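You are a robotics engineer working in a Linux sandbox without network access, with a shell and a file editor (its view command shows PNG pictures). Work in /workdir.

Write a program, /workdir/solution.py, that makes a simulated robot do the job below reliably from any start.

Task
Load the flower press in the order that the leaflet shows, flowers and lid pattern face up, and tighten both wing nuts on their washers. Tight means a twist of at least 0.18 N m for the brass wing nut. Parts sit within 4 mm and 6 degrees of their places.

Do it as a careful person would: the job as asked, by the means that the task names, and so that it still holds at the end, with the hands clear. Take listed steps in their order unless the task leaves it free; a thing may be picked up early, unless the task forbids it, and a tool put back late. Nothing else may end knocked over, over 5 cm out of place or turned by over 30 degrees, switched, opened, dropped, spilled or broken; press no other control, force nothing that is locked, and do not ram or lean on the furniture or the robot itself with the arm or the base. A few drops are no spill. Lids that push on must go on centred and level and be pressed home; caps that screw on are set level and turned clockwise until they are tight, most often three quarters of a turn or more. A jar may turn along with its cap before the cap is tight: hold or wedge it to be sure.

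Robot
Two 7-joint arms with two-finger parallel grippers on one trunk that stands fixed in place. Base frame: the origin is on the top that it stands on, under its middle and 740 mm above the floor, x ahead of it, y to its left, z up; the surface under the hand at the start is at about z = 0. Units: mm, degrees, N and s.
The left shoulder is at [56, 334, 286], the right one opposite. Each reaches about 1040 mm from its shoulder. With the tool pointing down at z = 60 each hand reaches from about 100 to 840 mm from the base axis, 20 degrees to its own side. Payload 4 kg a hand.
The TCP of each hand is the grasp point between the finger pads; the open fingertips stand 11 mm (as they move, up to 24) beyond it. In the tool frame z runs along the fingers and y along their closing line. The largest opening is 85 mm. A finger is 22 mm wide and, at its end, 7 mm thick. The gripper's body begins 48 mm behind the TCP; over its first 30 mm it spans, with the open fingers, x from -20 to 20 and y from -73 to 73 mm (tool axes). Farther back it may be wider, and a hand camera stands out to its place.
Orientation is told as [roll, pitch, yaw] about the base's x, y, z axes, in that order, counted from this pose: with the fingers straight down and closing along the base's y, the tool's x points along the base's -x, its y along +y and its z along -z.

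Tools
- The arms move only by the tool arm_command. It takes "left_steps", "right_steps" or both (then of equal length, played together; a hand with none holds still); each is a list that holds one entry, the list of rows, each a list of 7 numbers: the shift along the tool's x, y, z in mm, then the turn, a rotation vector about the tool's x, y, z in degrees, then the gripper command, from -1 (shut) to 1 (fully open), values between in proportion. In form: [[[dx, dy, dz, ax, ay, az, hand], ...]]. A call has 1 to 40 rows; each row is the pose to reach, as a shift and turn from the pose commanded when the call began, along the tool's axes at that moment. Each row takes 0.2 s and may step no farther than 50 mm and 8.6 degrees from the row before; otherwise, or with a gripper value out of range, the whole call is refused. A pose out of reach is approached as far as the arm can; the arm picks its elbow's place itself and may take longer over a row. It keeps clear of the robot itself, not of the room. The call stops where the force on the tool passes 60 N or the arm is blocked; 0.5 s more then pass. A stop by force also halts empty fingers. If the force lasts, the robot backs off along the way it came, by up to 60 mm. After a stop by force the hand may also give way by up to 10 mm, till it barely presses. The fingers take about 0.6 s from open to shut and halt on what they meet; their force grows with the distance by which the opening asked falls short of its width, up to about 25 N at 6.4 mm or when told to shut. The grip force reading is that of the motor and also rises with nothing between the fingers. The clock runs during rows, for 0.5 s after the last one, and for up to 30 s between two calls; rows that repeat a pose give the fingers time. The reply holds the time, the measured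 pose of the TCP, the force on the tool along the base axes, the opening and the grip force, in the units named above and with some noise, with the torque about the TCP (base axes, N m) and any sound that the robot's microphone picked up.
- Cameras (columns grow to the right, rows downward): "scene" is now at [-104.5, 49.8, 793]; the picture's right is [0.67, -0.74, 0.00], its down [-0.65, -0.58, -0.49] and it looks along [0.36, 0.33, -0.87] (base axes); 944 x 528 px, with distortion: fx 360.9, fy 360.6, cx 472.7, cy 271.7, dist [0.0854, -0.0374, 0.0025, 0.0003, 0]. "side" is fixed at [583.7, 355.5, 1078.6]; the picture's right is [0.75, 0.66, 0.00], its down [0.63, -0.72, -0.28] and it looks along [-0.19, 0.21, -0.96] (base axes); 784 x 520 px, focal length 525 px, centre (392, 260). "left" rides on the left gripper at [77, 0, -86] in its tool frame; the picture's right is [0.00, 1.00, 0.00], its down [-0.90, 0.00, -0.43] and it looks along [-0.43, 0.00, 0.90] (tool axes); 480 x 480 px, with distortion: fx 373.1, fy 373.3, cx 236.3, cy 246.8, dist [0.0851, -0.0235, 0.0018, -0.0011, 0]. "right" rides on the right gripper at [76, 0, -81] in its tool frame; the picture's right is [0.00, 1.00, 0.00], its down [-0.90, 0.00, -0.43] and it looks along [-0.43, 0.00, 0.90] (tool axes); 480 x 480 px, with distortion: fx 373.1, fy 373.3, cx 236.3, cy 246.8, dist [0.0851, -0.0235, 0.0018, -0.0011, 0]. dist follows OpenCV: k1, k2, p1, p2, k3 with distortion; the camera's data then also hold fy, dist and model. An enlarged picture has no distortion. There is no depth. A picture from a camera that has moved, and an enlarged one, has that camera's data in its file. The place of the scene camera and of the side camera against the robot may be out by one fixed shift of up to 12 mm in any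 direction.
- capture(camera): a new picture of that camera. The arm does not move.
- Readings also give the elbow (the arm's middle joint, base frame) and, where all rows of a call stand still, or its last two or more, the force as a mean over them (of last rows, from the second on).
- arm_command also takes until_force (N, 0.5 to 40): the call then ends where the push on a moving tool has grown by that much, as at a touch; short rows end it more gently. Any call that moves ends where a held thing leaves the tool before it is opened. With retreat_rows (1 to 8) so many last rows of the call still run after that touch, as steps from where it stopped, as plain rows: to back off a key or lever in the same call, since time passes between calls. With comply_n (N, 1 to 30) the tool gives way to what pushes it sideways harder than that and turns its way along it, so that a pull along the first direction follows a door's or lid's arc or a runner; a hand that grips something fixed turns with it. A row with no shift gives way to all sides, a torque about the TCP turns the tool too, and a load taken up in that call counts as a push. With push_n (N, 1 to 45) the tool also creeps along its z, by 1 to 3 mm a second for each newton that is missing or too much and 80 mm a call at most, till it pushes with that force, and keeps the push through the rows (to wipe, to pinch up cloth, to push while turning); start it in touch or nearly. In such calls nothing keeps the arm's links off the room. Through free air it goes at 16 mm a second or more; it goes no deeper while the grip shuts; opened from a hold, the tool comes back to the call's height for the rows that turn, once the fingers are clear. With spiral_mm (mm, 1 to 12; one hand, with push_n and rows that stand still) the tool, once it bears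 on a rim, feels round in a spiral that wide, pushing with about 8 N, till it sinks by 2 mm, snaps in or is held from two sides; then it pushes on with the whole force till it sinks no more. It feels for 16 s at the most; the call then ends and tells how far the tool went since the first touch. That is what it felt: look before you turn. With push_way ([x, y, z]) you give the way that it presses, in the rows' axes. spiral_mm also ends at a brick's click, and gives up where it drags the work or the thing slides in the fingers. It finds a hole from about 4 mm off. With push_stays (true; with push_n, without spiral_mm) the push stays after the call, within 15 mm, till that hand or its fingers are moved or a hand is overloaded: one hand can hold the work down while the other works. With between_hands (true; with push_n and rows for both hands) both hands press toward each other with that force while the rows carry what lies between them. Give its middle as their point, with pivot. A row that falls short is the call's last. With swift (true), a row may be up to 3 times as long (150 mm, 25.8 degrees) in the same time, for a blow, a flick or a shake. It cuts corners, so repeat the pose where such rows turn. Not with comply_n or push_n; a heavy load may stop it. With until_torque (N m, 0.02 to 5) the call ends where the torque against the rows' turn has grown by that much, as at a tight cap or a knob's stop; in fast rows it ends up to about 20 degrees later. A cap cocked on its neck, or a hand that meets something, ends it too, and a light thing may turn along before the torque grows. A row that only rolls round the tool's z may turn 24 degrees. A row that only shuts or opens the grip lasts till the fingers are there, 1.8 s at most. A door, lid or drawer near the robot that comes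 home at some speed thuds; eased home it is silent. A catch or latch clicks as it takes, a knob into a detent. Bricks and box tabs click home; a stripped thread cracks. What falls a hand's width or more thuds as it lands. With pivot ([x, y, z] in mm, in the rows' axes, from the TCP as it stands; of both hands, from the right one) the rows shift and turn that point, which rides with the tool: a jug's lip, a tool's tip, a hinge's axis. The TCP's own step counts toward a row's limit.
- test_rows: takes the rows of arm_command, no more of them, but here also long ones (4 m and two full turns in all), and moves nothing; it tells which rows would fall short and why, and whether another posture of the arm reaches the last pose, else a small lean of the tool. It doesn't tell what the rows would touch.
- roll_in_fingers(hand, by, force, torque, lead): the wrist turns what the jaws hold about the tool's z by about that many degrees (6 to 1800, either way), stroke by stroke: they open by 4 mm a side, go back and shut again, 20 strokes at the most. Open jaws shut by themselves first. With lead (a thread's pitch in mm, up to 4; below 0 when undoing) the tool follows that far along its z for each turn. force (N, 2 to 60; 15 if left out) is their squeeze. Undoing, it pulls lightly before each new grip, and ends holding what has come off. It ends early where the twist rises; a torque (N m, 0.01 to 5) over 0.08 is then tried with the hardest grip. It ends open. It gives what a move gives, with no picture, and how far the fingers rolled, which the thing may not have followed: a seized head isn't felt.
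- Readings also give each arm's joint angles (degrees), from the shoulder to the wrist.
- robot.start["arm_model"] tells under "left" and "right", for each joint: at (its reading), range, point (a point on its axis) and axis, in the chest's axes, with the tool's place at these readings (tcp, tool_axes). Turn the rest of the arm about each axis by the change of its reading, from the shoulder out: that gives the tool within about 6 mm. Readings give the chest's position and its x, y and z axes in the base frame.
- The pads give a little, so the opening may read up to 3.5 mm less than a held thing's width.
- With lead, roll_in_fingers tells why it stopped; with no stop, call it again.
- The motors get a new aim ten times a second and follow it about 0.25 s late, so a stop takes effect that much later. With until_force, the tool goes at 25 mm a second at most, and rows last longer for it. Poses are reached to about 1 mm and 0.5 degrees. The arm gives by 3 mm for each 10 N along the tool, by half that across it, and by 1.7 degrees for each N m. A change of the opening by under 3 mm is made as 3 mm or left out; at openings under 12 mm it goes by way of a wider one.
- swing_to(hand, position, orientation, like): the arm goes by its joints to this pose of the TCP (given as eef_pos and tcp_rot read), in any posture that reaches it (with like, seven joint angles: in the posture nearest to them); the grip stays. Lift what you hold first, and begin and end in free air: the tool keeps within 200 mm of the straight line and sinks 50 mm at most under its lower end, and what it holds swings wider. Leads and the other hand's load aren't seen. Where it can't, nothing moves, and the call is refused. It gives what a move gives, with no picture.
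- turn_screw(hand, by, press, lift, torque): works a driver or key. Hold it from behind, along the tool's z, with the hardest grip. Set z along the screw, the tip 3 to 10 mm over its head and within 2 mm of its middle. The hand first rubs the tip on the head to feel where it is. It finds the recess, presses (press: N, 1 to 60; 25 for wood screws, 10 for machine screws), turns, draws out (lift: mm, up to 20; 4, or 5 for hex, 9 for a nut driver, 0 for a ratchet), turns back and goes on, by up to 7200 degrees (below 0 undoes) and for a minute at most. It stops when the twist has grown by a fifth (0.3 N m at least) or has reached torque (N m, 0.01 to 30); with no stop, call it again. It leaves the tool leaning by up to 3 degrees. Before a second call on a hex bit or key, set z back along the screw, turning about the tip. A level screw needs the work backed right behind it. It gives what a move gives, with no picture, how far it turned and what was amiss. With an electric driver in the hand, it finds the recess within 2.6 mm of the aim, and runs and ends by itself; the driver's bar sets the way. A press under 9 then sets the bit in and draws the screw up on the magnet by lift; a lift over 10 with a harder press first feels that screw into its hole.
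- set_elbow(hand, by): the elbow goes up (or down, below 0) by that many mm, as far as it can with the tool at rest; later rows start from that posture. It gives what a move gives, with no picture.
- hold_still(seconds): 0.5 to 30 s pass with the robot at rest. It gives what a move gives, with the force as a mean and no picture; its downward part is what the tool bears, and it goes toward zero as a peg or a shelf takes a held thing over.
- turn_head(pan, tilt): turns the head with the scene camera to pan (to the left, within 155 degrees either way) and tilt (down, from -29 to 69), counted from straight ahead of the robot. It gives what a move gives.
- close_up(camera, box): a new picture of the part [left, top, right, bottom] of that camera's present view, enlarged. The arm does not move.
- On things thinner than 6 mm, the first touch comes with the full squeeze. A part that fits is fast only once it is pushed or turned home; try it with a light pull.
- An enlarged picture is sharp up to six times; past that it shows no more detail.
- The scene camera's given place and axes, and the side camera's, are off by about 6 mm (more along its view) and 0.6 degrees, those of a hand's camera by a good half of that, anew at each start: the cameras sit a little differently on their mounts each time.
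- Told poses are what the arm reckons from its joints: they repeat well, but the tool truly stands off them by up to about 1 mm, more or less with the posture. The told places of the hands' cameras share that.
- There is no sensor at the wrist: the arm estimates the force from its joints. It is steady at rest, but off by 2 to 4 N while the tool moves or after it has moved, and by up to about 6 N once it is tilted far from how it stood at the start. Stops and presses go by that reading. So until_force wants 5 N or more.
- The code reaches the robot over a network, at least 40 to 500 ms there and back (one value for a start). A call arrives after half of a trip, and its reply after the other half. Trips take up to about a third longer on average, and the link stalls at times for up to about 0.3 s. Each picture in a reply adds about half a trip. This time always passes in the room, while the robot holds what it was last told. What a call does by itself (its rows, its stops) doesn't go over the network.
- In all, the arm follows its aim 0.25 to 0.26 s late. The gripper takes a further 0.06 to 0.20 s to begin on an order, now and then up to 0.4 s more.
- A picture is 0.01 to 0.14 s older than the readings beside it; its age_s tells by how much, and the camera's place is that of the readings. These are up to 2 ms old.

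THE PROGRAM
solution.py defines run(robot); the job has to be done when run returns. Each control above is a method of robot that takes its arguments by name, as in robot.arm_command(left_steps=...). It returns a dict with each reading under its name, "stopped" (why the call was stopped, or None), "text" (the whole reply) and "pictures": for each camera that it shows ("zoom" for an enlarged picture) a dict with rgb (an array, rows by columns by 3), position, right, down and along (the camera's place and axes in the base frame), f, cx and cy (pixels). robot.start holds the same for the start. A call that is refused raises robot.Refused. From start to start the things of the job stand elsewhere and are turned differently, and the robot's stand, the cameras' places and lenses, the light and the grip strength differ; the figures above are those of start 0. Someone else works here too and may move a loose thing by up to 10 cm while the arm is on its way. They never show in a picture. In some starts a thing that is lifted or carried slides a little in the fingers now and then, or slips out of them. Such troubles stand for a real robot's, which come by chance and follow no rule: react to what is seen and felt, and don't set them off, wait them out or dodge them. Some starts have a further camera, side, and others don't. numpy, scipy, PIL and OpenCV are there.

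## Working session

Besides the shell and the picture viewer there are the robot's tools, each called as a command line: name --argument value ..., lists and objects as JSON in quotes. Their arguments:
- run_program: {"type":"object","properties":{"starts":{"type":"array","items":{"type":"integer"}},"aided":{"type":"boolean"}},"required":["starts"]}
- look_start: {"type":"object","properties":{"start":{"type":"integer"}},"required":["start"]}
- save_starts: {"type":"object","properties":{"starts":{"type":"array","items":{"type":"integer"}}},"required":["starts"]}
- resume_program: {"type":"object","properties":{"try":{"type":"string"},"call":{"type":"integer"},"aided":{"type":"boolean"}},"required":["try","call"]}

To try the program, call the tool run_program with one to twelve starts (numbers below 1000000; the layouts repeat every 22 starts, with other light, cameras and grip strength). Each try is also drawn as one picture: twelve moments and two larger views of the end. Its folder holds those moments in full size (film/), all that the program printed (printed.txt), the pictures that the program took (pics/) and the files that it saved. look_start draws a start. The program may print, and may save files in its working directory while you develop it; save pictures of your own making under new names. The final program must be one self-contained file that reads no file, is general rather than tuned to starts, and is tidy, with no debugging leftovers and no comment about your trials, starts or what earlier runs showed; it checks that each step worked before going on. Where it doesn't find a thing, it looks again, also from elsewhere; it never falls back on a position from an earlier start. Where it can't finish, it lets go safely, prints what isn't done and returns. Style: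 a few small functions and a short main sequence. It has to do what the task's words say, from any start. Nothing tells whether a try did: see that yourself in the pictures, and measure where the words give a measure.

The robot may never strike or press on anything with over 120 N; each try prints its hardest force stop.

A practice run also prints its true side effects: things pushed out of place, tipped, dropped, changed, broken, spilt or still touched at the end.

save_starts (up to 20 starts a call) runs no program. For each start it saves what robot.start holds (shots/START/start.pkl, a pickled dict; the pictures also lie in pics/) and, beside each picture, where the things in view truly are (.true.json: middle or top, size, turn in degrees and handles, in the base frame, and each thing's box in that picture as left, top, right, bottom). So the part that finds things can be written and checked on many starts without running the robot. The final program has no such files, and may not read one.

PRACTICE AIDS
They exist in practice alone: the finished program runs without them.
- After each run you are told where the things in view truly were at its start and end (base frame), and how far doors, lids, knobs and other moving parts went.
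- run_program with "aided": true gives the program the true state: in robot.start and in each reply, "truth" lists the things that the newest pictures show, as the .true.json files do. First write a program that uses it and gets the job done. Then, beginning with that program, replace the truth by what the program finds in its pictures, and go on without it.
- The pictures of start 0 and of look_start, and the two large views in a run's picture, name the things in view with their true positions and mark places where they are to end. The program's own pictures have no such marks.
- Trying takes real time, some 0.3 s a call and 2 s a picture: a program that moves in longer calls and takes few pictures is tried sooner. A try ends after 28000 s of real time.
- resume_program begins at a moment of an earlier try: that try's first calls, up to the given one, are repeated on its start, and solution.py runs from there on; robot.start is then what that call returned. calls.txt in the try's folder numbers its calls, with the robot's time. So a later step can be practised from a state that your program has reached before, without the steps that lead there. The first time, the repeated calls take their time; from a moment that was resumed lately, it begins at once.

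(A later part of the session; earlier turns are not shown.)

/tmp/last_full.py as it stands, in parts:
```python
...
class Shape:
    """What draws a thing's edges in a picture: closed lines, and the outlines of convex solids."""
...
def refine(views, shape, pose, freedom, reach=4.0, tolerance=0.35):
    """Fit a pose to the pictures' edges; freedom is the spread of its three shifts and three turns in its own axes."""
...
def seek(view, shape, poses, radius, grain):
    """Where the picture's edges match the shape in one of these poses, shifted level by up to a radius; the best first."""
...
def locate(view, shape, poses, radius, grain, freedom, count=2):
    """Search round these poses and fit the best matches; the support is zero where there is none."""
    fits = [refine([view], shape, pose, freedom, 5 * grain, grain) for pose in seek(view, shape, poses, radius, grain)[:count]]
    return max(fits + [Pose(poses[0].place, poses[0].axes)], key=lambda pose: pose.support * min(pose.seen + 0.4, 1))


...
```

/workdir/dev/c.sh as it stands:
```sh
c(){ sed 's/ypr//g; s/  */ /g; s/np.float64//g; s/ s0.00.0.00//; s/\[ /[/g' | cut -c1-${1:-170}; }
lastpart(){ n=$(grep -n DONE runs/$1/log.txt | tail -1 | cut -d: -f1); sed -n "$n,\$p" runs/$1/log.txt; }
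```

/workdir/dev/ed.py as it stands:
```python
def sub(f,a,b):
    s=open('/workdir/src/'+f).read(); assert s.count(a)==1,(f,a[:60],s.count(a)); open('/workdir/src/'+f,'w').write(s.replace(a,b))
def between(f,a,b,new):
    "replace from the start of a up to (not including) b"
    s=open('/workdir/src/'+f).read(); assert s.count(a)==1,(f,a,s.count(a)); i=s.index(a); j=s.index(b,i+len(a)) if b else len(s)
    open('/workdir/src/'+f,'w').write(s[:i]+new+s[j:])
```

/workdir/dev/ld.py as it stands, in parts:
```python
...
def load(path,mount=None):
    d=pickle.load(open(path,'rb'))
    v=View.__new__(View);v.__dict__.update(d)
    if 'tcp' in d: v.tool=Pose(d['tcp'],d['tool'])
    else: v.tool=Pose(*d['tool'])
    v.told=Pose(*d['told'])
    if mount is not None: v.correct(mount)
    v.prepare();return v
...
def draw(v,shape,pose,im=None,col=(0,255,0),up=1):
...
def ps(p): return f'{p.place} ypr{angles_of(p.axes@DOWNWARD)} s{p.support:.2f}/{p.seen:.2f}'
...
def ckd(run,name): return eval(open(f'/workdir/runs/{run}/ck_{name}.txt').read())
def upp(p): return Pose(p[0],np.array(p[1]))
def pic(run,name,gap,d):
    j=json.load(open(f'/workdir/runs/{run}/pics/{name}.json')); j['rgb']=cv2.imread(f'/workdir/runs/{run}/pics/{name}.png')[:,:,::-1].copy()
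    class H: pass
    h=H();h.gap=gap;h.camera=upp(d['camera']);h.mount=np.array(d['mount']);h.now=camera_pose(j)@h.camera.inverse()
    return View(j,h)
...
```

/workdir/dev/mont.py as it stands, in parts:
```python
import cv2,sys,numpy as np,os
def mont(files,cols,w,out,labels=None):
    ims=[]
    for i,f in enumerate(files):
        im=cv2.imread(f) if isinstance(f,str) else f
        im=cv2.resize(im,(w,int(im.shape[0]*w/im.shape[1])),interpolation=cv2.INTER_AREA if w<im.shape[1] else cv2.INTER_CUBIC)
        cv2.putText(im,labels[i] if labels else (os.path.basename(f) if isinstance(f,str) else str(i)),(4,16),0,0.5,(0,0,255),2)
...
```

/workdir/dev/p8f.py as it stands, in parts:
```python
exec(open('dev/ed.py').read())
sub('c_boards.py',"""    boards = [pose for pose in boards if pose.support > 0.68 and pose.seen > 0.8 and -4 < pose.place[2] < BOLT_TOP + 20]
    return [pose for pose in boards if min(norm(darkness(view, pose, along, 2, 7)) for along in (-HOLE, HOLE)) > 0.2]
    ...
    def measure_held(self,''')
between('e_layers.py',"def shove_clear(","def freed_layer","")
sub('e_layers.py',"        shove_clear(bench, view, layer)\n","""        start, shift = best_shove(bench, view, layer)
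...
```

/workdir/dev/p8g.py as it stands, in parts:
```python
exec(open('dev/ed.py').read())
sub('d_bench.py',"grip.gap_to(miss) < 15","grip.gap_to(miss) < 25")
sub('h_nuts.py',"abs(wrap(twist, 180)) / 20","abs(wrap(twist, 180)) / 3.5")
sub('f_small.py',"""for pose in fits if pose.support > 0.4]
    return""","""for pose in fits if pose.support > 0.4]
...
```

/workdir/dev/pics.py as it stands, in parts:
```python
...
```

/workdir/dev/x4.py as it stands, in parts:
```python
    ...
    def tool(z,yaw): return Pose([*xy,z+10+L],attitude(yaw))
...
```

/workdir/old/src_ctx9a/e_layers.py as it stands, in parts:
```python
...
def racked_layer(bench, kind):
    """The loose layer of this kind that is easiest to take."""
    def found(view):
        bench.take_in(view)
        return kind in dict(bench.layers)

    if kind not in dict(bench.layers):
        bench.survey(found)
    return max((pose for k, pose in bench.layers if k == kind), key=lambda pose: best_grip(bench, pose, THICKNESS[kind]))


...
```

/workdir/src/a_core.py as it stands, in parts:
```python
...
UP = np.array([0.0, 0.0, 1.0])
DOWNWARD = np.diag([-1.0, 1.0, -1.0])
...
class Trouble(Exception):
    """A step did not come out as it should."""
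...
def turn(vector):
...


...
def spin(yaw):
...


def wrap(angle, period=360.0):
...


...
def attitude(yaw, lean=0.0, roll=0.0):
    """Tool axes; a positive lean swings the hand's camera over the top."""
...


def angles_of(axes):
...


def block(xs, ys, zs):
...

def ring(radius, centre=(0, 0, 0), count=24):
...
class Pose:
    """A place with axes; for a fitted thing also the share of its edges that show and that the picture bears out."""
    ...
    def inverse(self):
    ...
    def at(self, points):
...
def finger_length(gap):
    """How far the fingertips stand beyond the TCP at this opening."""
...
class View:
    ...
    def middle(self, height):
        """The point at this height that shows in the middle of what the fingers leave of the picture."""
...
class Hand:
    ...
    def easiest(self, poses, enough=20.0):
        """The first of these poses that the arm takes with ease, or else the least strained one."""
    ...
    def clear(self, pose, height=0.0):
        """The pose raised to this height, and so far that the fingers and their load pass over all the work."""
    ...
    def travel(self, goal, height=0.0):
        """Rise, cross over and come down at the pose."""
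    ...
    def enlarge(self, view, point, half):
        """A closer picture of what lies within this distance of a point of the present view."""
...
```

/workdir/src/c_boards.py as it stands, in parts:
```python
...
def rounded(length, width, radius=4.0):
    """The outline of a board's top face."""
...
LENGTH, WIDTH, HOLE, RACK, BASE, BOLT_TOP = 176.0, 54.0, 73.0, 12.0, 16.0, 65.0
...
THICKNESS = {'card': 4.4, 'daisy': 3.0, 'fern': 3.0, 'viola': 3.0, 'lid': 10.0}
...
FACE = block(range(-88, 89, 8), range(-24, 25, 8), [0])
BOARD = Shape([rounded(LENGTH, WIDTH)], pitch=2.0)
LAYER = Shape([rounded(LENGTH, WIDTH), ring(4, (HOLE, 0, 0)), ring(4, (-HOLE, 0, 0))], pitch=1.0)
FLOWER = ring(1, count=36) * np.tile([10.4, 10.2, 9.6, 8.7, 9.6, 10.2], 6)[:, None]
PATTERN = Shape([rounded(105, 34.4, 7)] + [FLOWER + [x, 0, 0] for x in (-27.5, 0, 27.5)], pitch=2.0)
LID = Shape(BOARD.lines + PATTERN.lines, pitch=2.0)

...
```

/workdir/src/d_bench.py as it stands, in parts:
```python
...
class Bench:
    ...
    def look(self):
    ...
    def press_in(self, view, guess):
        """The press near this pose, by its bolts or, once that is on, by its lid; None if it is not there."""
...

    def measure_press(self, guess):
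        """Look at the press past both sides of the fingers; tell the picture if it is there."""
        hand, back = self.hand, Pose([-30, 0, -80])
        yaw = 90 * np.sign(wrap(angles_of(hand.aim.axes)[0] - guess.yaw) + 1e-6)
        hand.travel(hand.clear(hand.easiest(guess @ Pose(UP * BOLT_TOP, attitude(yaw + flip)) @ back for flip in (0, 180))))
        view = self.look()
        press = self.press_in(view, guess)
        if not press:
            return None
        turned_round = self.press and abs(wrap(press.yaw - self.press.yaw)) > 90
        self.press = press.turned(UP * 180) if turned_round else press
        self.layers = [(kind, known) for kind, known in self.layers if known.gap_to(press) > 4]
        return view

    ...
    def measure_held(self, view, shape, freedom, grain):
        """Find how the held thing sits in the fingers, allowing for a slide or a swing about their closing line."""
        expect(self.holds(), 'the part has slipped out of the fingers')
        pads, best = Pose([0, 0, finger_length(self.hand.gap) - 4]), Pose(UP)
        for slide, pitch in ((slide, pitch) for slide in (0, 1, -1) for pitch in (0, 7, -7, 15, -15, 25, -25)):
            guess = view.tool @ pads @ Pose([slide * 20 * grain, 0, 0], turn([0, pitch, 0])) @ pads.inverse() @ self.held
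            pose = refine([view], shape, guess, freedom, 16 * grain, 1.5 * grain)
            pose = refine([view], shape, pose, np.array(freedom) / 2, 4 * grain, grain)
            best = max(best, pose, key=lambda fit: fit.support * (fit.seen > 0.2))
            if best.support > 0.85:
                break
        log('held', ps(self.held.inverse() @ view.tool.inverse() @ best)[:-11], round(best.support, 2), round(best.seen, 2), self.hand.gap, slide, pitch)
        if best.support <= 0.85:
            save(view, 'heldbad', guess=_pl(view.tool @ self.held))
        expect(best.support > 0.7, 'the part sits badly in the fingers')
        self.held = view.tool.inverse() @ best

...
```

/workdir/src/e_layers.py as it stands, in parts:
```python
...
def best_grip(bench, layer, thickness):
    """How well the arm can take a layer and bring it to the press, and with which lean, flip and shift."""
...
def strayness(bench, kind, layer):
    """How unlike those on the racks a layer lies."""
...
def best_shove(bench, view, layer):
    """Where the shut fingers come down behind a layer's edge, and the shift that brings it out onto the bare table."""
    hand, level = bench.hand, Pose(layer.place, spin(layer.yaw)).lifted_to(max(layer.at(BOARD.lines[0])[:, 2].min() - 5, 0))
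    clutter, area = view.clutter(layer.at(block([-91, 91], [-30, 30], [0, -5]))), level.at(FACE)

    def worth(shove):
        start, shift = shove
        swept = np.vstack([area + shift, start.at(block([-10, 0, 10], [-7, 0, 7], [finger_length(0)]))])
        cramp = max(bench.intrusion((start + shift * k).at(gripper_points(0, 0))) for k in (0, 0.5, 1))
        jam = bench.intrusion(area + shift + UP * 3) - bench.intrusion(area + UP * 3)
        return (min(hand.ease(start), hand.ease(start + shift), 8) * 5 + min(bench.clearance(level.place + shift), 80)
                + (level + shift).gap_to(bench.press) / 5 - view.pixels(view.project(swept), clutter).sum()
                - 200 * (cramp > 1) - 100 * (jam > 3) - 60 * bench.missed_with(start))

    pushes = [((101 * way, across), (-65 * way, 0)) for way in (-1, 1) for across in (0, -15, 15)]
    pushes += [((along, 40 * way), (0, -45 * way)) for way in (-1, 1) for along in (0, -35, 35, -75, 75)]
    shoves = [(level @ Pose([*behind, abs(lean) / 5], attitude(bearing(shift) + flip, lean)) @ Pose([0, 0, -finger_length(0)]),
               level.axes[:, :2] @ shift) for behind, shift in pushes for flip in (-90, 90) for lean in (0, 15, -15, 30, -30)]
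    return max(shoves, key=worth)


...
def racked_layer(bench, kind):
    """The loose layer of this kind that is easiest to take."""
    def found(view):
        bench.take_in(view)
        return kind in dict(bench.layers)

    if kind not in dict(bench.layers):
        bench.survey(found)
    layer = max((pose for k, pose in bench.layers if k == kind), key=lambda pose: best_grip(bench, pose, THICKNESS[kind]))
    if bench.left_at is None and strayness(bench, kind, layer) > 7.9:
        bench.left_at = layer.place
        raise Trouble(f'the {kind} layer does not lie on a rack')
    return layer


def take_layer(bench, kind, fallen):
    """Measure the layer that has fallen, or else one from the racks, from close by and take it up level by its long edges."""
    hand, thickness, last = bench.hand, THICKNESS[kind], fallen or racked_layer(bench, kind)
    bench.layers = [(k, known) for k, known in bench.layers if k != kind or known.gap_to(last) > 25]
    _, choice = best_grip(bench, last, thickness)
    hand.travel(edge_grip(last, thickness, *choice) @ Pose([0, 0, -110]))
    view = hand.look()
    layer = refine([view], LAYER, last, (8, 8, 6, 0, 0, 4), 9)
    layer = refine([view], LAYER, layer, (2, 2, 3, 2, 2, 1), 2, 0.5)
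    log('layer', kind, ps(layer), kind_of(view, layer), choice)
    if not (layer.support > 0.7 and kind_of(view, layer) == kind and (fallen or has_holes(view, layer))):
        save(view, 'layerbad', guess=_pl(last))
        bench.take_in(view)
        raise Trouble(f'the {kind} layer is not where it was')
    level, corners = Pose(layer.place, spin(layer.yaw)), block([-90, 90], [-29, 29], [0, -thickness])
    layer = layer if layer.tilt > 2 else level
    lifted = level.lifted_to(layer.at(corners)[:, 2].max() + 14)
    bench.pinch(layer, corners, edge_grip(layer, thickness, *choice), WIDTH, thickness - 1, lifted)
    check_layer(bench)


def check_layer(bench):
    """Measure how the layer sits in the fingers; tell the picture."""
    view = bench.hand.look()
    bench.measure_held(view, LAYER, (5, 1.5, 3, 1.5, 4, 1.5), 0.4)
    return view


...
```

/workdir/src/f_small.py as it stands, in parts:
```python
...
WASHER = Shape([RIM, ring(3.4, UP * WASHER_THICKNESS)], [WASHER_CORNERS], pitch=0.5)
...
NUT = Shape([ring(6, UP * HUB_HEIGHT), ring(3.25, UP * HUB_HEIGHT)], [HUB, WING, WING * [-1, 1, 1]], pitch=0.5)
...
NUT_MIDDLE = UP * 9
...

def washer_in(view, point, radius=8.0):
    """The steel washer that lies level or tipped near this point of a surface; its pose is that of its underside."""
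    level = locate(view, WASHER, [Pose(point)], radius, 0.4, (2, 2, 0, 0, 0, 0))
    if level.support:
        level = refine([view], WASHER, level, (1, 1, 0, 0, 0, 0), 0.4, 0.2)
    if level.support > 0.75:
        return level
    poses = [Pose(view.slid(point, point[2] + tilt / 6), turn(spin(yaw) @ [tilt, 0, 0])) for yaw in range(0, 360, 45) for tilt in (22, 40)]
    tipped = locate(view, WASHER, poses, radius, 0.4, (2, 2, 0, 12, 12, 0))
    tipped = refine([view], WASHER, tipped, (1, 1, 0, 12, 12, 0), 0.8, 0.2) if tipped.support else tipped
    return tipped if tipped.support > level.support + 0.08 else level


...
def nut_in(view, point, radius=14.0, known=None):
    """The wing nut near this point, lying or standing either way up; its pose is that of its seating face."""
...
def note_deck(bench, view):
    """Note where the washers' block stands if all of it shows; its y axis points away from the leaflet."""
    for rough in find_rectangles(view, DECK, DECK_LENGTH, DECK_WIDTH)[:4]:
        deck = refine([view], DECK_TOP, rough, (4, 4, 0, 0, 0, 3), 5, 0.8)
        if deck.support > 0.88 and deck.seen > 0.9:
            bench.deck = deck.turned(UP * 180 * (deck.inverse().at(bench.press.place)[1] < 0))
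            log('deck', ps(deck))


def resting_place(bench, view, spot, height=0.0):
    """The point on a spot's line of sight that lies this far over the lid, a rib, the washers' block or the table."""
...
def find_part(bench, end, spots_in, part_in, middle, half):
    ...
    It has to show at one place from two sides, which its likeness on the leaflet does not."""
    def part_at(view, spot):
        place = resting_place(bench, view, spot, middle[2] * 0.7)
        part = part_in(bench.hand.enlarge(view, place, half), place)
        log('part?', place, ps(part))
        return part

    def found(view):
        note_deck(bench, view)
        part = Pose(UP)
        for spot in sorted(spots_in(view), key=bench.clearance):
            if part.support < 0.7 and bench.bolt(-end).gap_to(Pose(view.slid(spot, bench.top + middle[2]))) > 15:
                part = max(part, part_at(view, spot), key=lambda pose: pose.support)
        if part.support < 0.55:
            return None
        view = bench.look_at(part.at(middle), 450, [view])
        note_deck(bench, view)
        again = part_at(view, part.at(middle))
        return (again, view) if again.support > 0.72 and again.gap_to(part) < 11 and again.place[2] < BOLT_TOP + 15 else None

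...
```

View /workdir/view/a.png

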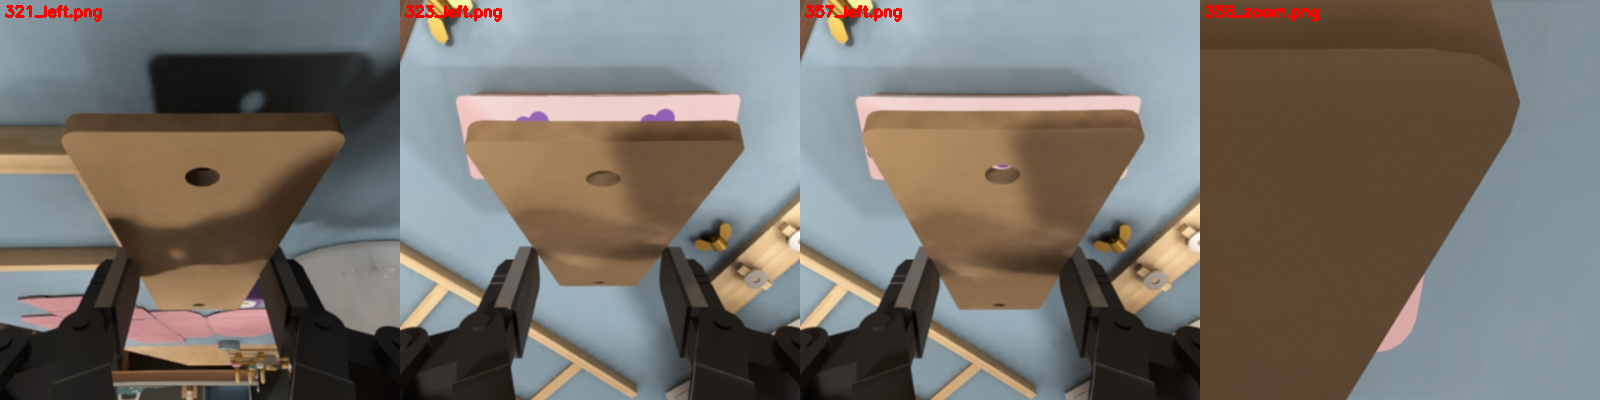

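```bash
cd /workdir; . dev/c.sh; cat runs/04[0-3]_*/log.txt | grep "^layer" | grep -o "(-\?[0-9]*," | sort | uniq -c | tr '\n' ' '; echo; grep -B14 -A8 "closed on nothing" runs/043_start23/log.txt | grep -v " board" | c 120; echo; grep -B7 "caught on a bolt" runs/043_start25/log.txt | c 120
```

```text
     19 (-12,      28 (-18,      19 (-24,       9 (-30,       9 (-36,      11 (-6,     163 (0,      12 (12,       4 (18,       8 (36,      22 (6, 
 firm 50 [-0.1 0.4 38. ] 0.39 [-4.47 -3.7 -19.69] 3.5 0.9
 firm 60 [-1.2 -0.5 41.1] 0.36 [-4.48 -3.66 -19.84] 3.5 0.8
 lid -0.8 1.0 0.61
 firm 70 [-1.7 -0.6 40. ] 0.57 [-4.6 -3.71 -19.76] 3.5 1.1
top [450.8 606.01 52.42] [49.17 0. 0. ] s0.94/1.00
NUT ON? [403.77 550.33 55.08] [38.91 -0.2 0.31] s0.95/1.00 [0.7 -0.44 -2.74]
DONE tighten the first wing nut 681.1
part? [408.11 475.31 6.3 ] [398.88 477.29 -2.56] [55.75 14.88 88.9 ] s0.84/1.00
deck [431.08 406.44 8. ] [5.71 0. 0. ] s1.00/1.00
part? [406.87 471.77 6.3 ] [400.64 479.51 8.04] [55.21 1.19 96.33] s0.99/1.00
twist [180 0 0] 12 35
nut [400.46 479.53 6.53] [55. 0.11 95.68] s0.98/1.00
710s at grip [410.2 472. 23.7] [-35.3 0.1 0.1] err [-0.23 -0.47 -0.44] gap 44.8 F [-0.5 0. -0.1] T [0.11 -0.11 -0.02] q 
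711s gripped [410.3 472.1 23.8] [-35.3 0.1 0.1] err [-0.13 -0.37 -0.34] gap 0.0 F [-0.1 0.3 0.2] T [0.08 -0.16 -0.03] q 
TROUBLE the fingers closed on nothing 710.8 None
top [450.49 605.91 52.42] [49.12 0. 0. ] s0.99/1.00
top [450.6 605.88 52.42] [49.01 0. 0. ] s0.99/1.00
NUT ON? [498.49 660.98 66.82] [0. 0. 0.] [0. 0. 9.]
part? [356.04 480.59 6.3 ] [349.13 482.98 9.75] [73.37 0.45 117.66] s0.99/1.00
part? [356.61 480.8 6.3 ] [348.87 482.37 9.06] [73.34 0.1 117.55] s0.96/1.00
twist [180 0 0] 9 51
nut [349.55 482.49 9.57] [73.37 -0.04 117.47] s1.00/1.00
741s at grip [360.5 479.9 24.4] [-16.8 0.2 -0.1] err [-0.35 0.33 0.46] gap 44.0 F [-1.1 -0.3 -0.3] T [0.25 -0.21 0.01] q

383s gripped [186.1 411.3 30.3] [-178.8 -30.2 0.3] err [0.13 0.82 -0.53] gap 54.0 F [1.8 0.5 -1.4] T [0.21 0.37 0.41] q 
held [-0.5 0.01 -0.64] [0.11 -0.13 0.09] 1.0 1.0 54.0 0 0
bolts [433.23 474.53 -0.75] [5.41 0. 0. ] [(0.9), (0.87)] 145.95
held [10.29 0.14 -1.17] [0.13 -2.34 -1.41] 0.79 0.65 54.0 -1 -25
402s entered [434.2 474.4 86.1] [-174. -32.8 -1.4] err [0. 0. 0.] gap 54.0 F [-0.4 0.6 0.7] T [0.09 -0.07 0.29] q [-12 5
held [-10.89 -0.09 -1.31] [-0.11 -0.29 1.07] 0.96 1.0 54.0 -1 0
through [-11.06 0.04 69.84] [-0.23 -0.09 1.29]
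TROUBLE the layer caught on a bolt 401.5 stopped in row 3 (left hand): the force on the tool changed by as much as was a
```

```bash
cd /workdir; . dev/c.sh; grep -B12 -A4 "not all that" runs/043_start31/log.txt | grep -v " board" | c 110; grep -A3 "^room" runs/043_start*/log.txt | c 100 | head -20; grep -B8 "nut is not where" runs/043_start25/log.txt | c 110
```

```text
part? [455.45 -642.76 21.3 ] [486.51 -645.43 22.77] [-84.15 9.11 97.32] s0.57/1.00
deck [450.64 -571.21 8. ] [94.71 0. 0. ] s0.98/1.00
part? [457.77 -642.55 21.3 ] [455.82 -642.87 8.36] [94.68 0. 0.48] s0.94/1.00
deck [450.95 -572.02 8. ] [94.69 0. 0. ] s1.00/0.92
part? [455.55 -642.52 21.3 ] [485.83 -644.7 29.77] [-84.05 8.52 97.29] s0.63/1.00
part? [457.79 -644.91 21.3 ] [456.7 -644.14 8.99] [94.72 0.25 0.38] s0.90/1.00
deck [450.79 -571.89 8. ] [94.71 0. 0. ] s1.00/0.91
part? [456.46 -643.8 21.3 ] [486.63 -645.21 23.62] [-85.37 3.37 98.84] s0.44/1.00
part? [457.18 -639.26 14.3 ] [455.94 -642.33 7.6 ] [94.42 -0.49 0.41] s0.93/0.86
deck [450.43 -571.64 8. ] [94.7 0. 0. ] s1.00/0.91
part? [455.6 -641.98 21.3 ] [484.95 -644.17 32.7 ] [-84.02 13.32 97.32] s0.56/1.00
part? [230.9 -214.22 6.3 ] [219.84 -235.82 13.25] [94.77 -13.58 178.49] s0.43/0.99
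TROUBLE not all that is needed can be seen 1298.4 None
deck [450.67 -571.39 8. ] [94.72 0. 0. ] s0.99/0.94
part? [458.5 -642.96 21.3 ] [456.05 -643.23 8.1 ] [94.72 -0.01 0.4 ] s0.96/1.00
deck [450.62 -571.87 8. ] [94.7 0. 0. ] s1.00/0.91
part? [455.75 -642.87 21.3 ] [485.83 -644.52 27.53] [-84.68 4.66 97.15] s0.57/1.00
runs/043_start22/log.txt:room [-19.32 -5.18 0. ] -2 0 0
runs/043_start22/log.txt-layer fern [388.27 595.87 29.62] [15.91 -16.87 1.75] s0.99/0.89 fern (-18, 
runs/043_start22/log.txt-243s at grip [372.4 591. 40.3] [-163.8 -0.8 -1.8] err [0.38 -0.07 0.26] gap
runs/043_start22/log.txt-245s gripped [372.5 591.2 40.6] [-163.7 -0.8 -1.8] err [0.48 0.13 0.56] gap
--
runs/043_start31/log.txt:room [-43.3 -25. 0. ] 37 2 46
runs/043_start31/log.txt-212s on bolt [630.5 -512.1 79.5] [-128.6 0. 0.1] err [-0.06 -0.02 -0.5 ] ga
runs/043_start31/log.txt-215s dragged [622.9 -561.7 79.6] [-128.6 0.1 0.1] err [-0.2 -0.18 -0.4 ] ga
runs/043_start31/log.txt-bolts [577.77 -618.64 0.07] [51.31 0. 0. ] [0.0, (0.89)] 146.16
part? [337.27 623.28 6.3 ] [331.84 622.6 9.61] [120. -23.13 94.64] s0.67/0.58
part? [415.08 280.35 6.3 ] [432.53 290.03 8.48] [-17.28 8.23 87.6 ] s0.52/1.00
part? [492.68 264.62 6.3 ] [484.14 291.96 15.18] [37.42 6.97 90.51] s0.64/0.87
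part? [384.45 160.56 6.3 ] [388.36 170.69 9.32] [-9.37 -3.67 99.78] s0.47/1.00
deck [375.35 226.04 8. ] [174.78 0. 0. ] s0.89/0.93
part? [339.49 627.11 6.3 ] [331.87 622.85 7.17] [120.9 1.2 93.25] s0.98/1.00
twist [0 0 0] 12 118
nut [314.7 627.29 -3.57] [168.36 -6.3 103.25] s0.56/0.95
TROUBLE the nut is not where it was 1002.9 None
```

```bash
cd /workdir; . dev/c.sh; cat runs/0[34]*/log.txt | grep "^deck" | sed 's/[][]/ /g' | awk '{s=$NF; split(s,a,"/"); k=(($3>300||$3<-300)&&$2>300&&$2<520&&($3>350||$3<-400))?"T":"F"; n[k" "a[1]]++} END{for(i in n) print i,n[i]}' | sort | tr '\n' ';'; echo; ls runs/043_start25/*held*; ls runs/043_*/*heldbad* | wc -l; cat > dev/t65.py <<'E'
exec(open('dev/ld.py').read())
ims=[]
for f in sorted(glob.glob('runs/043_*/*heldbad*'))[:8]:
    v=load(f); g=upp(v.guess)
    if v.focal[0]>400: continue
    p=refine([v],LAYER,g,(5,1.5,3,1.5,4,1.5),6.4,.6); p=refine([v],LAYER,p,np.array((5,1.5,3,1.5,4,1.5))/2,1.6,.4)
    q=refine([v],LAYER,g,np.array((5,1.5,3,1.5,4,1.5))/2,1.6,.4)
    print(f[9:22],ps(g.inverse()@p)[:-11],p.support,q.support)
    ims.append(draw(v,LAYER,p,draw(v,LAYER,g,None,(0,0,255))))
mont(ims,4,400,'view/a.png')
E
python dev/t65.py | c 120
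```

```text
F s0.58 1;F s0.88 2;F s0.89 2;F s0.90 1;T s0.36 1;T s0.37 1;T s0.39 2;T s0.41 1;T s0.42 1;T s0.43 1;T s0.44 1;T s0.46 1;T s0.48 1;T s0.52 1;T s0.53 1;T s0.77 1;T s0.78 1;T s0.79 4;T s0.80 1;T s0.82 1;T s0.84 3;T s0.85 3;T s0.86 2;T s0.88 1;T s0.90 1;T s0.94 3;T s0.95 3;T s0.96 23;T s0.97 82;T s0.98 55;T s0.99 59;T s1.00 142;
runs/043_start25/v006_heldbad.pkl
6
start23/v001_ [-0.03 -0.04 0.05] [-0.08 -0.26 -0.17] 0.8267148014440433 0.8267148014440433
start25/v006_ [1.57 -1.51 1.36] [2.09 -0.14 -4.16] 0.698019801980198 0.39903846153846156
start26/v005_ [0.37 -0.35 0.87] [0.09 0.86 1.36] 0.8131147540983606 0.9210526315789473
start26/v010_ [0.08 -0.03 -4.11] [-0.36 -3.17 0.29] 0.8034934497816594 0.5896414342629482
```

View /workdir/view/a.png

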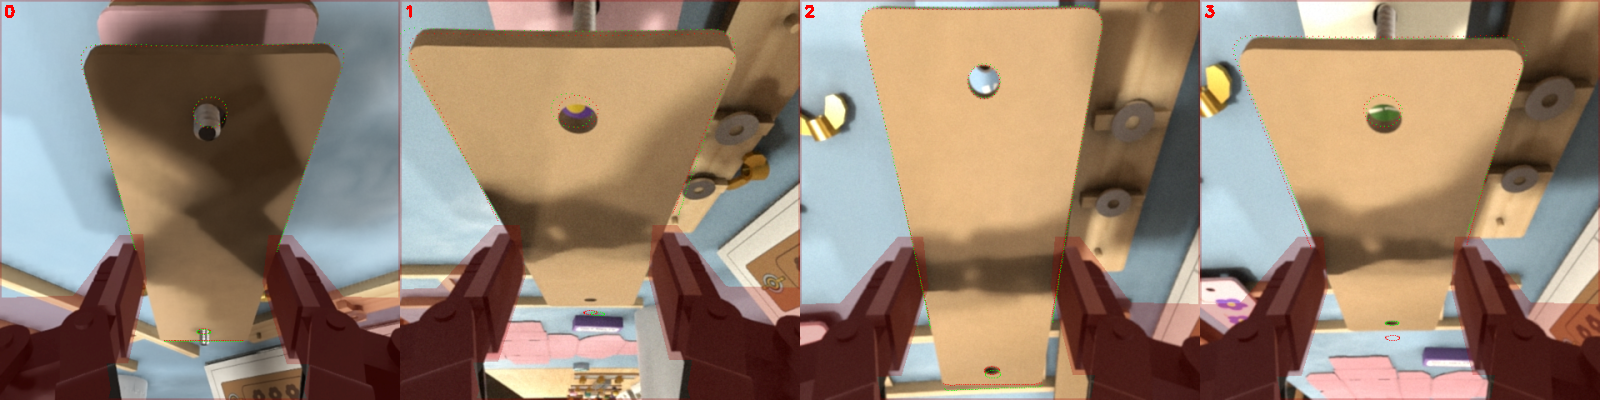

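```bash
cd /workdir; . dev/c.sh; cat > dev/t65.py <<'E'
exec(open('dev/ld.py').read())
def slab(t): return Shape(LAYER.lines,[np.vstack([BOARD.lines[0],BOARD.lines[0]-UP*t])],pitch=1.0)
def mh(view,held,shape,freedom=(5,1.5,3,1.5,4,1.5),grain=.4):
    pads, best = Pose([0, 0, finger_length(54) - 4]), Pose(UP)
    for slide, pitch in ((slide, pitch) for slide in (0, 1, -1) for pitch in (0, 7, -7, 15, -15, 25, -25)):
        guess = view.tool @ pads @ Pose([slide * 20 * grain, 0, 0], turn([0, pitch, 0])) @ pads.inverse() @ held
        pose = refine([view], shape, guess, freedom, 16 * grain, 1.5 * grain)
        pose = refine([view], shape, pose, np.array(freedom) / 2, 4 * grain, grain)
        best = max(best, pose, key=lambda fit: fit.support * (fit.seen > 0.2))
        if best.support > 0.85: break
    return best,slide,pitch
ims=[]
for f in sorted(glob.glob('runs/04*/*heldbad*')):
    v=load(f); g=upp(v.guess)
    if v.focal[0]>400: continue
    out=f[5:22]
    for sh in (LAYER,slab(4.4)):
        p,s,k=mh(v,v.tool.inverse()@g,sh); d=g.inverse()@p
        out+=f' | {d.place.round(1)} {angles_of(d.axes@DOWNWARD).round(1)} {p.support:.2f} {s} {k}'
    print(out); ims.append(draw(v,sh,p))
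mont(ims[-8:],4,400,'view/a.png')
E
python dev/t65.py | c 150 | tail -16
```

```text
040_start12/v001_ | [-0.2 0.6 0. ] [-0.2 0. 0.1] 0.84 -1 -25 | [-0.2 0.6 0. ] [-0.2 0. 0.1] 0.82 -1 -25
040_start4/v010_h | [-0.2 0.4 1.9] [-0.4 1.4 1. ] 0.80 -1 -25 | [-0.1 0.4 1.9] [-0.5 1.4 1.1] 0.80 -1 -25
043_start23/v001_ | [-0. -0. 0.] [-0.1 -0.3 -0.2] 0.83 -1 -25 | [1.7 -0. -0.2] [-0.1 -0. -0.1] 0.89 0 0
043_start25/v006_ | [10.3 0.1 -1.2] [0.1 -2.3 -1.4] 0.79 -1 -25 | [-0.6 -0. -3.1] [0. -3.4 -0.3] 0.97 0 0
043_start26/v005_ | [0.4 -0.3 0.9] [0.1 0.9 1.3] 0.82 -1 -25 | [0.3 -0.4 0.8] [0.1 0.9 1.4] 0.84 -1 -25
043_start26/v010_ | [0.1 -0. -4.1] [-0.4 -3.2 0.3] 0.80 -1 -25 | [6. 0.9 -2.8] [-0.2 -2.7 -4.9] 0.70 -1 -25
```

View /workdir/view/a.png

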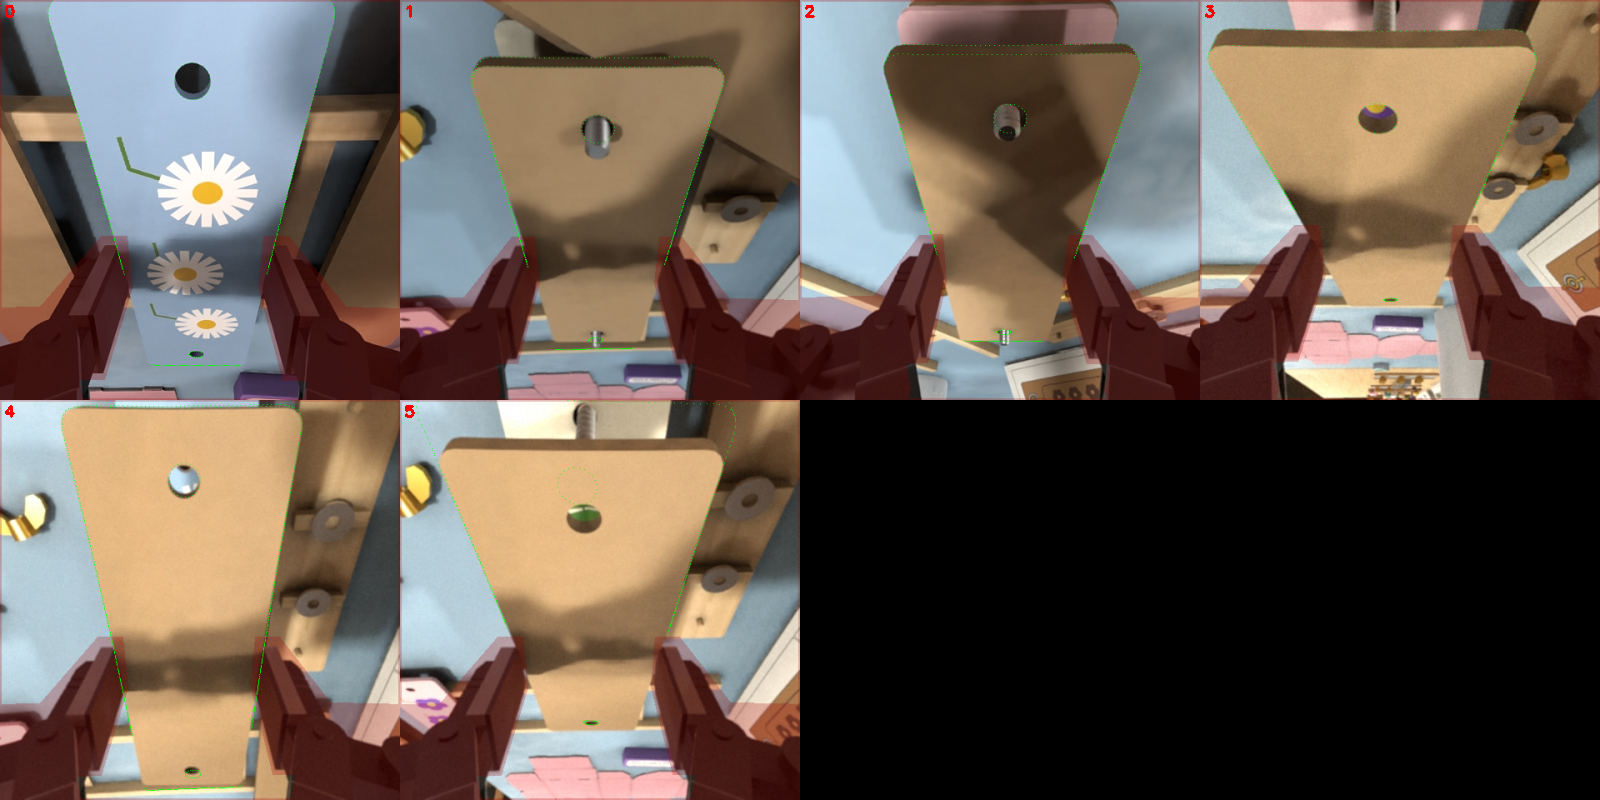

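```bash
cd /workdir; . dev/c.sh; cat > dev/t66.py <<'E'
exec(open('dev/ld.py').read())
from multiprocessing import Pool
def slab(t): return Shape(LAYER.lines,[np.vstack([BOARD.lines[0],BOARD.lines[0]-UP*t])],pitch=1.0)
pads=Pose([0, 0, finger_length(54) - 4]); F=np.array((5,1.5,3,1.5,4,1.5)); grain=.4
def mh(view,held,shape,hyp,reach,stop=.85):
    best=Pose(UP); n=0
    for slide, pitch in hyp:
        guess = view.tool @ pads @ Pose(np.array(slide)*grain, turn([0, pitch, 0])) @ pads.inverse() @ held
        pose = refine([view], shape, guess, F, reach * grain, 1.5 * grain)
        pose = refine([view], shape, pose, F / 2, 4 * grain, grain); n+=1
        best = max(best, pose, key=lambda fit: fit.support * (fit.seen > 0.2))
        if best.support > stop: break
    return best,n
OLD=[((s*20,0,0),p) for s in (0,1,-1) for p in (0,7,-7,15,-15,25,-25)]
NEW=[(s,p) for p in (0,4,-4,9,-9,15,-15,25,-25) for s in ((0,0,0),(0,0,8),(14,0,4),(-14,0,4))]
def one(f):
    v=load(f); g=upp(v.guess); sh=slab(3 if 'start12' in f else 4.4); rng=np.random.default_rng(1)
    true,_=mh(v,v.tool.inverse()@g,sh,NEW,24,.99); out=f'{f[5:22]} {(g.inverse()@true).place.round(1)} {true.support:.2f}'
    H=lambda p:p.at(block([-73,73],[0],[0]))
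    gs=[(pads@Pose([rng.uniform(-4,4),0,rng.uniform(0,4)],turn([0,rng.normal()*4,0]))@pads.inverse()).inverse()@v.tool.inverse()@true for _ in range(8)]
    for name,shape,hyp,reach in (('old',LAYER,OLD,16),('slab',sh,OLD,16),('r32',sh,OLD,32),('new16',sh,NEW,16),('new32',sh,NEW,32)):
        r=[mh(v,h,shape,hyp,reach) for h in gs]
        out+=f' | {name} {sum(norm((H(b)-H(true))@true.axes[:,:2],axis=1).max()<.9 for b,n in r)} n{np.mean([n for b,n in r]):.0f}'
    return out
fs=[f for f in sorted(glob.glob('runs/04*/*heldbad*')) if load(f).focal[0]<400]
for o in Pool(2).map(one,fs): print(o)
E
time python dev/t66.py | c 150
```

```text
040_start12/v001_ [-0.2 0.6 0. ] 0.82 | old 7 n19 | slab 8 n21 | r32 8 n21 | new16 8 n36 | new32 8 n36
040_start4/v010_h [-0.1 0.4 1.9] 0.80 | old 7 n20 | slab 7 n20 | r32 8 n21 | new16 6 n34 | new32 8 n36
043_start23/v001_ [1.7 -0. -0.2] 0.89 | old 0 n21 | slab 7 n5 | r32 7 n12 | new16 8 n3 | new32 5 n29
043_start25/v006_ [-0.6 -0. -3.1] 0.97 | old 6 n6 | slab 8 n6 | r32 8 n1 | new16 8 n3 | new32 8 n1
043_start26/v005_ [0.4 0.4 0.4] 0.85 | old 0 n21 | slab 2 n16 | r32 5 n14 | new16 4 n26 | new32 4 n31
043_start26/v010_ [-1.9 0. -4.5] 0.94 | old 7 n4 | slab 8 n1 | r32 8 n1 | new16 8 n1 | new32 8 n1
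real	4m12.944s
user	7m26.623s
sys	0m9.033s
```

```bash
cd /workdir; cat > /tmp/e.py <<'E'
exec(open('dev/ed.py').read())
sub('d_bench.py','''        for slide, pitch in ((slide, pitch) for slide in (0, 1, -1) for pitch in (0, 7, -7, 15, -15, 25, -25)):
            guess = view.tool @ pads @ Pose([slide * 20 * grain, 0, 0], turn([0, pitch, 0])) @ pads.inverse() @ self.held
            pose = refine([view], shape, guess, freedom, 16 * grain, 1.5 * grain)''','''        for reach, slide, pitch in [(6, 0, 0)] + [(26, slide, pitch) for slide in (0, 20, -20) for pitch in (0, 7, -7, 15, -15, 25, -25)]:
            guess = view.tool @ pads @ Pose([slide * grain, 0, 0], turn([0, pitch, 0])) @ pads.inverse() @ self.held
            pose = refine([view], shape, guess, freedom, reach * grain, 1.5 * grain)''')
sub('d_bench.py','self.hand.gap, slide, pitch)','self.hand.gap, reach, slide, pitch)')
sub('e_layers.py','''    view = bench.hand.look()
    bench.measure_held(view, LAYER, (5, 1.5, 3, 1.5, 4, 1.5), 0.4)''','''    view, slab = bench.hand.look(), np.vstack([OUTLINE, OUTLINE + UP * bench.load[:, 2].min()])
    bench.measure_held(view, Shape(LAYER.lines, [slab]), (5, 1.5, 3, 1.5, 4, 1.5), 0.4)''')
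sub('c_boards.py','''BOARD = Shape([rounded(LENGTH, WIDTH)], pitch=2.0)
LAYER = Shape([rounded(LENGTH, WIDTH), ring(4, (HOLE, 0, 0)), ring(4, (-HOLE, 0, 0))], pitch=1.0)''','''OUTLINE = rounded(LENGTH, WIDTH)
BOARD = Shape([OUTLINE], pitch=2.0)
LAYER = Shape([OUTLINE, ring(4, (HOLE, 0, 0)), ring(4, (-HOLE, 0, 0))])''')
sub('c_boards.py','LID = Shape(BOARD.lines + PATTERN.lines, pitch=2.0)','LID = Shape([OUTLINE] + PATTERN.lines, pitch=2.0)')
sub('e_layers.py','layer.at(BOARD.lines[0])','layer.at(OUTLINE)')
between('d_bench.py','    def measure_press(self, guess):','        turned_round =','''    def measure_press(self, guess):
        """Look at the press past both sides of the fingers, and of the layer in them; tell the picture if it is there."""
        hand, yaw = self.hand, 90 * np.sign(wrap(angles_of(self.hand.aim.axes)[0] - guess.yaw) + 1e-6)
        for back in [Pose([-30, 0, -80])] + [Pose([22, 0, -70])] * bool(self.held):
            hand.travel(hand.clear(hand.easiest(guess @ Pose(UP * BOLT_TOP, attitude(yaw + flip)) @ back for flip in (0, 180))))
            view = self.look()
            press = self.press_in(view, guess)
            if press:
                break
        else:
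            return None
''')
sub('e_layers.py','''    layer = max((pose for k, pose in bench.layers if k == kind), key=lambda pose: best_grip(bench, pose, THICKNESS[kind]))
    if bench.left_at is None and strayness(bench, kind, layer) > 7.9:
        bench.left_at = layer.place
        raise Trouble(f'the {kind} layer does not lie on a rack')
    return layer
''','''    return max((pose for k, pose in bench.layers if k == kind), key=lambda pose: best_grip(bench, pose, THICKNESS[kind]))
''')
sub('e_layers.py','''        raise Trouble(f'the {kind} layer is not where it was')
''','''        raise Trouble(f'the {kind} layer is not where it was')
    if bench.left_at is None and strayness(bench, kind, layer) > 7.9:
        bench.left_at = layer.place
        raise Trouble(f'the {kind} layer does not lie on a rack')
''')
sub('f_small.py','if deck.support > 0.88 and deck.seen > 0.9:','if deck.support > 0.93 and deck.seen > 0.9:')
E
python /tmp/e.py; grep -n "part?" runs/043_start31/log.txt | head -3 >/dev/null; python dev/pics.py 043_start31 1296 1320 | tr ' ' '\n' | tail -12 | tr '\n' ' ' | sed 's#/workdir/runs/043_start31/pics/##g'; . dev/c.sh; grep -A14 "not all that" runs/043_start31/log.txt | grep -v deck | c 100
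```

```text
800_right.png 801_zoom.png 805_right.png 806_zoom.png 809_right.png 810_zoom.png TROUBLE not all that is needed can be seen 1298.4 None
part? [458.5 -642.96 21.3 ] [456.05 -643.23 8.1 ] [94.72 -0.01 0.4 ] s0.96/1.00
part? [455.75 -642.87 21.3 ] [485.83 -644.52 27.53] [-84.68 4.66 97.15] s0.57/1.00
part? [458.19 -642.5 21.3 ] [456.24 -643.02 8.16] [94.65 -0.16 0.48] s0.93/1.00
part? [455.95 -642.67 21.3 ] [486.28 -645.39 22.82] [-83.93 11.31 97.37] s0.50/1.00
part? [457.82 -644.54 21.3 ] [456.79 -643.75 8.78] [94.72 0.1 0.34] s0.89/1.00
part? [456.54 -643.42 21.3 ] [486.26 -644.49 26.77] [-85.38 1.39 97.09] s0.55/1.00
part? [457.02 -639.12 14.3 ] [455.83 -642.52 7.31] [94.46 -0.42 0.37] s0.92/0.85
part? [455.46 -642.14 21.3 ] [455.81 -643.49 9.72] [94.68 -0.39 -0.64] s0.92/1.00
```

```bash
cd /workdir; P=runs/043_start31/pics; python dev/mont.py view/a.png 4 400 $P/800_right.png $P/801_zoom.png $P/805_right.png $P/806_zoom.png
```

```text
(no output)
```

View /workdir/view/a.png

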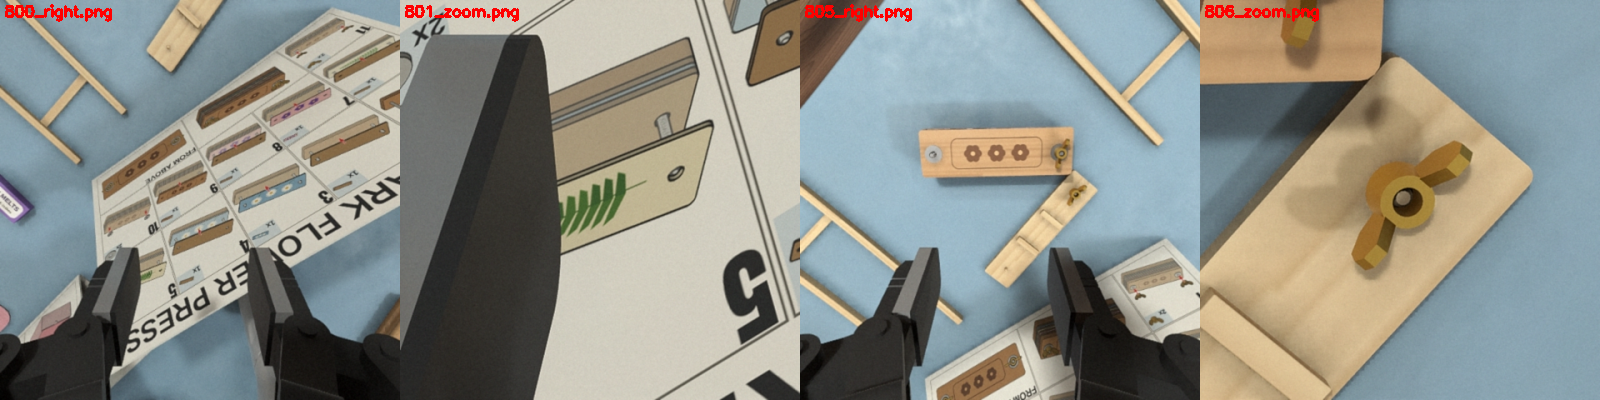

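```bash
cd /workdir; P=runs/043_start31/pics; python dev/mont.py view/a.png 2 400 $P/809_right.png $P/810_zoom.png
```

```text
(no output)
```

View /workdir/view/a.png

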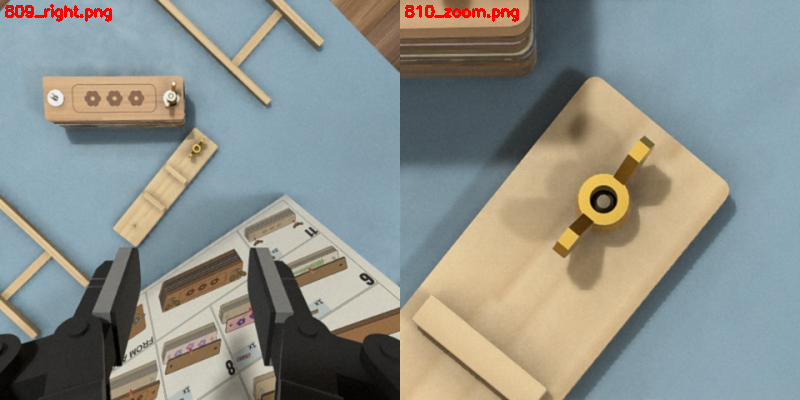

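```bash
cd /workdir; . dev/c.sh; cat > dev/t67.py <<'E'
exec(open('dev/ld.py').read())
d=ckd('043_start31','left2'); v=pic('043_start31','810_zoom',45,d); point=np.array([455.75,-642.87,21.3])
poses = [Pose(point, spin(yaw)) @ Pose(-NUT_MIDDLE) for yaw in np.arange(30) * 6]
ims=[]
for p in seek(v,NUT,poses,14,.5)[:3]:
    q=refine([v], NUT, p, (4, 4, 4, 6, 6, 6), 2.5, 0.4); r=refine([v], NUT, q, (4, 4, 4, 6, 6, 6), 1.0, 0.25)
    print(ps(p),'\n',ps(q),'\n',ps(r)); ims.append(draw(v,NUT,r,draw(v,NUT,p,None,(0,0,255))))
print(ps(nut_in(v,point)))
mont(ims,3,400,'view/a.png')
E
python dev/t67.py | c 100
```

```text
[457.25 -643.37 12.3 ] [96. 0. 0.] s0.77/0.00 
 [460.29 -647.14 -14. ] [94.01 9.37 -3.72] s0.75/1.00 
 [460.6 -647.16 -16.18] [94.03 8.73 -3.94] s0.67/1.00
[448.75 -630.87 12.3 ] [84. 0. 0.] s0.27/0.00 
 [447.66 -632.49 16.13] [86.23 12.94 4.12] s0.50/1.00 
 [447.7 -632.41 16.42] [85.38 12.55 3.99] s0.38/1.00
[442.75 -647.87 12.3 ] [84. 0. 0.] s0.24/0.00 
 [440.96 -649.32 12.29] [83.62 4.28 6.61] s0.41/1.00 
 [440.94 -649.25 13.08] [83.83 4.3 6.53] s0.32/1.00
[462.18 -641.2 16.6 ] [-86.24 4.56 104.67] s0.51/1.00
```

```bash
cd /workdir; . dev/c.sh; cat > /tmp/e.py <<'E'
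exec(open('dev/ed.py').read())
sub('f_small.py','def washer_in(view, point, radius=8.0):','def washer_in(view, point, radius=8.0, known=None):')
sub('f_small.py','    tipped = locate(view, WASHER, poses, radius,','    tipped = locate(view, WASHER, poses + [known] * bool(known), radius,')
sub('f_small.py','''    def part_at(view, spot):
        place = resting_place(bench, view, spot, middle[2] * 0.7)
        part = part_in(bench.hand.enlarge(view, place, half), place)''','''    def part_at(view, spot, known=None):
        place = resting_place(bench, view, spot, middle[2] * 0.7)
        part = part_in(bench.hand.enlarge(view, place, half), place, known=known)''')
sub('f_small.py','again = part_at(view, part.at(middle))','again = part_at(view, part.at(middle), part)')
E
python /tmp/e.py; cat >> dev/t67.py <<'E'
print(ps(nut_in(v,point,known=Pose([456.05,-643.23,8.1],spin(94.7)))))
E
python dev/t67.py | c 100 | tail -1; grep -B12 "DONE tighten the second" runs/043_start33/log.txt | c 80
```

```text
[462.18 -641.2 16.6 ] [-86.24 4.56 104.67] s0.51/1.00
 lid -0.7 1.0 0.18
 firm 30 [1.4 -1.9 37.9] 0.26 [-3.02 -2.34 -21.91] 3.2 0.7
 firm 40 [-0.4 -0.2 36.5] 0.29 [-2.88 -2.53 -22.07] 3.2 0.7
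 lid -0.3 1.0 0.17
 firm 50 [0.2 0.1 37.2] 0.3 [-2.92 -2.55 -22.33] 3.6 0.6
 firm 60 [-0.5 0. 38.7] 0.2 [-2.9 -2.54 -22.54] 3.6 0.7
 lid -2.0 1.0 0.17
 firm 70 [-1.6 -1.2 38.9] 0.38 [-2.95 -2.54 -22.64] 3.6 0.9
 firm 80 [-0.6 0. 38.8] 0.31 [-3.11 -2.66 -22.72] 3.6 0.7
 lid -3.4 0.99 0.26
top [489.66 541.76 52.94] [75.17 0. 0. ] s0.99/1.00
NUT ON? [508.14 611.33 55.02] [28.59 -0.07 0.41] s0.94/1.00 [-0.2 -1. -3.32]
DONE tighten the second wing nut 1224.5
```

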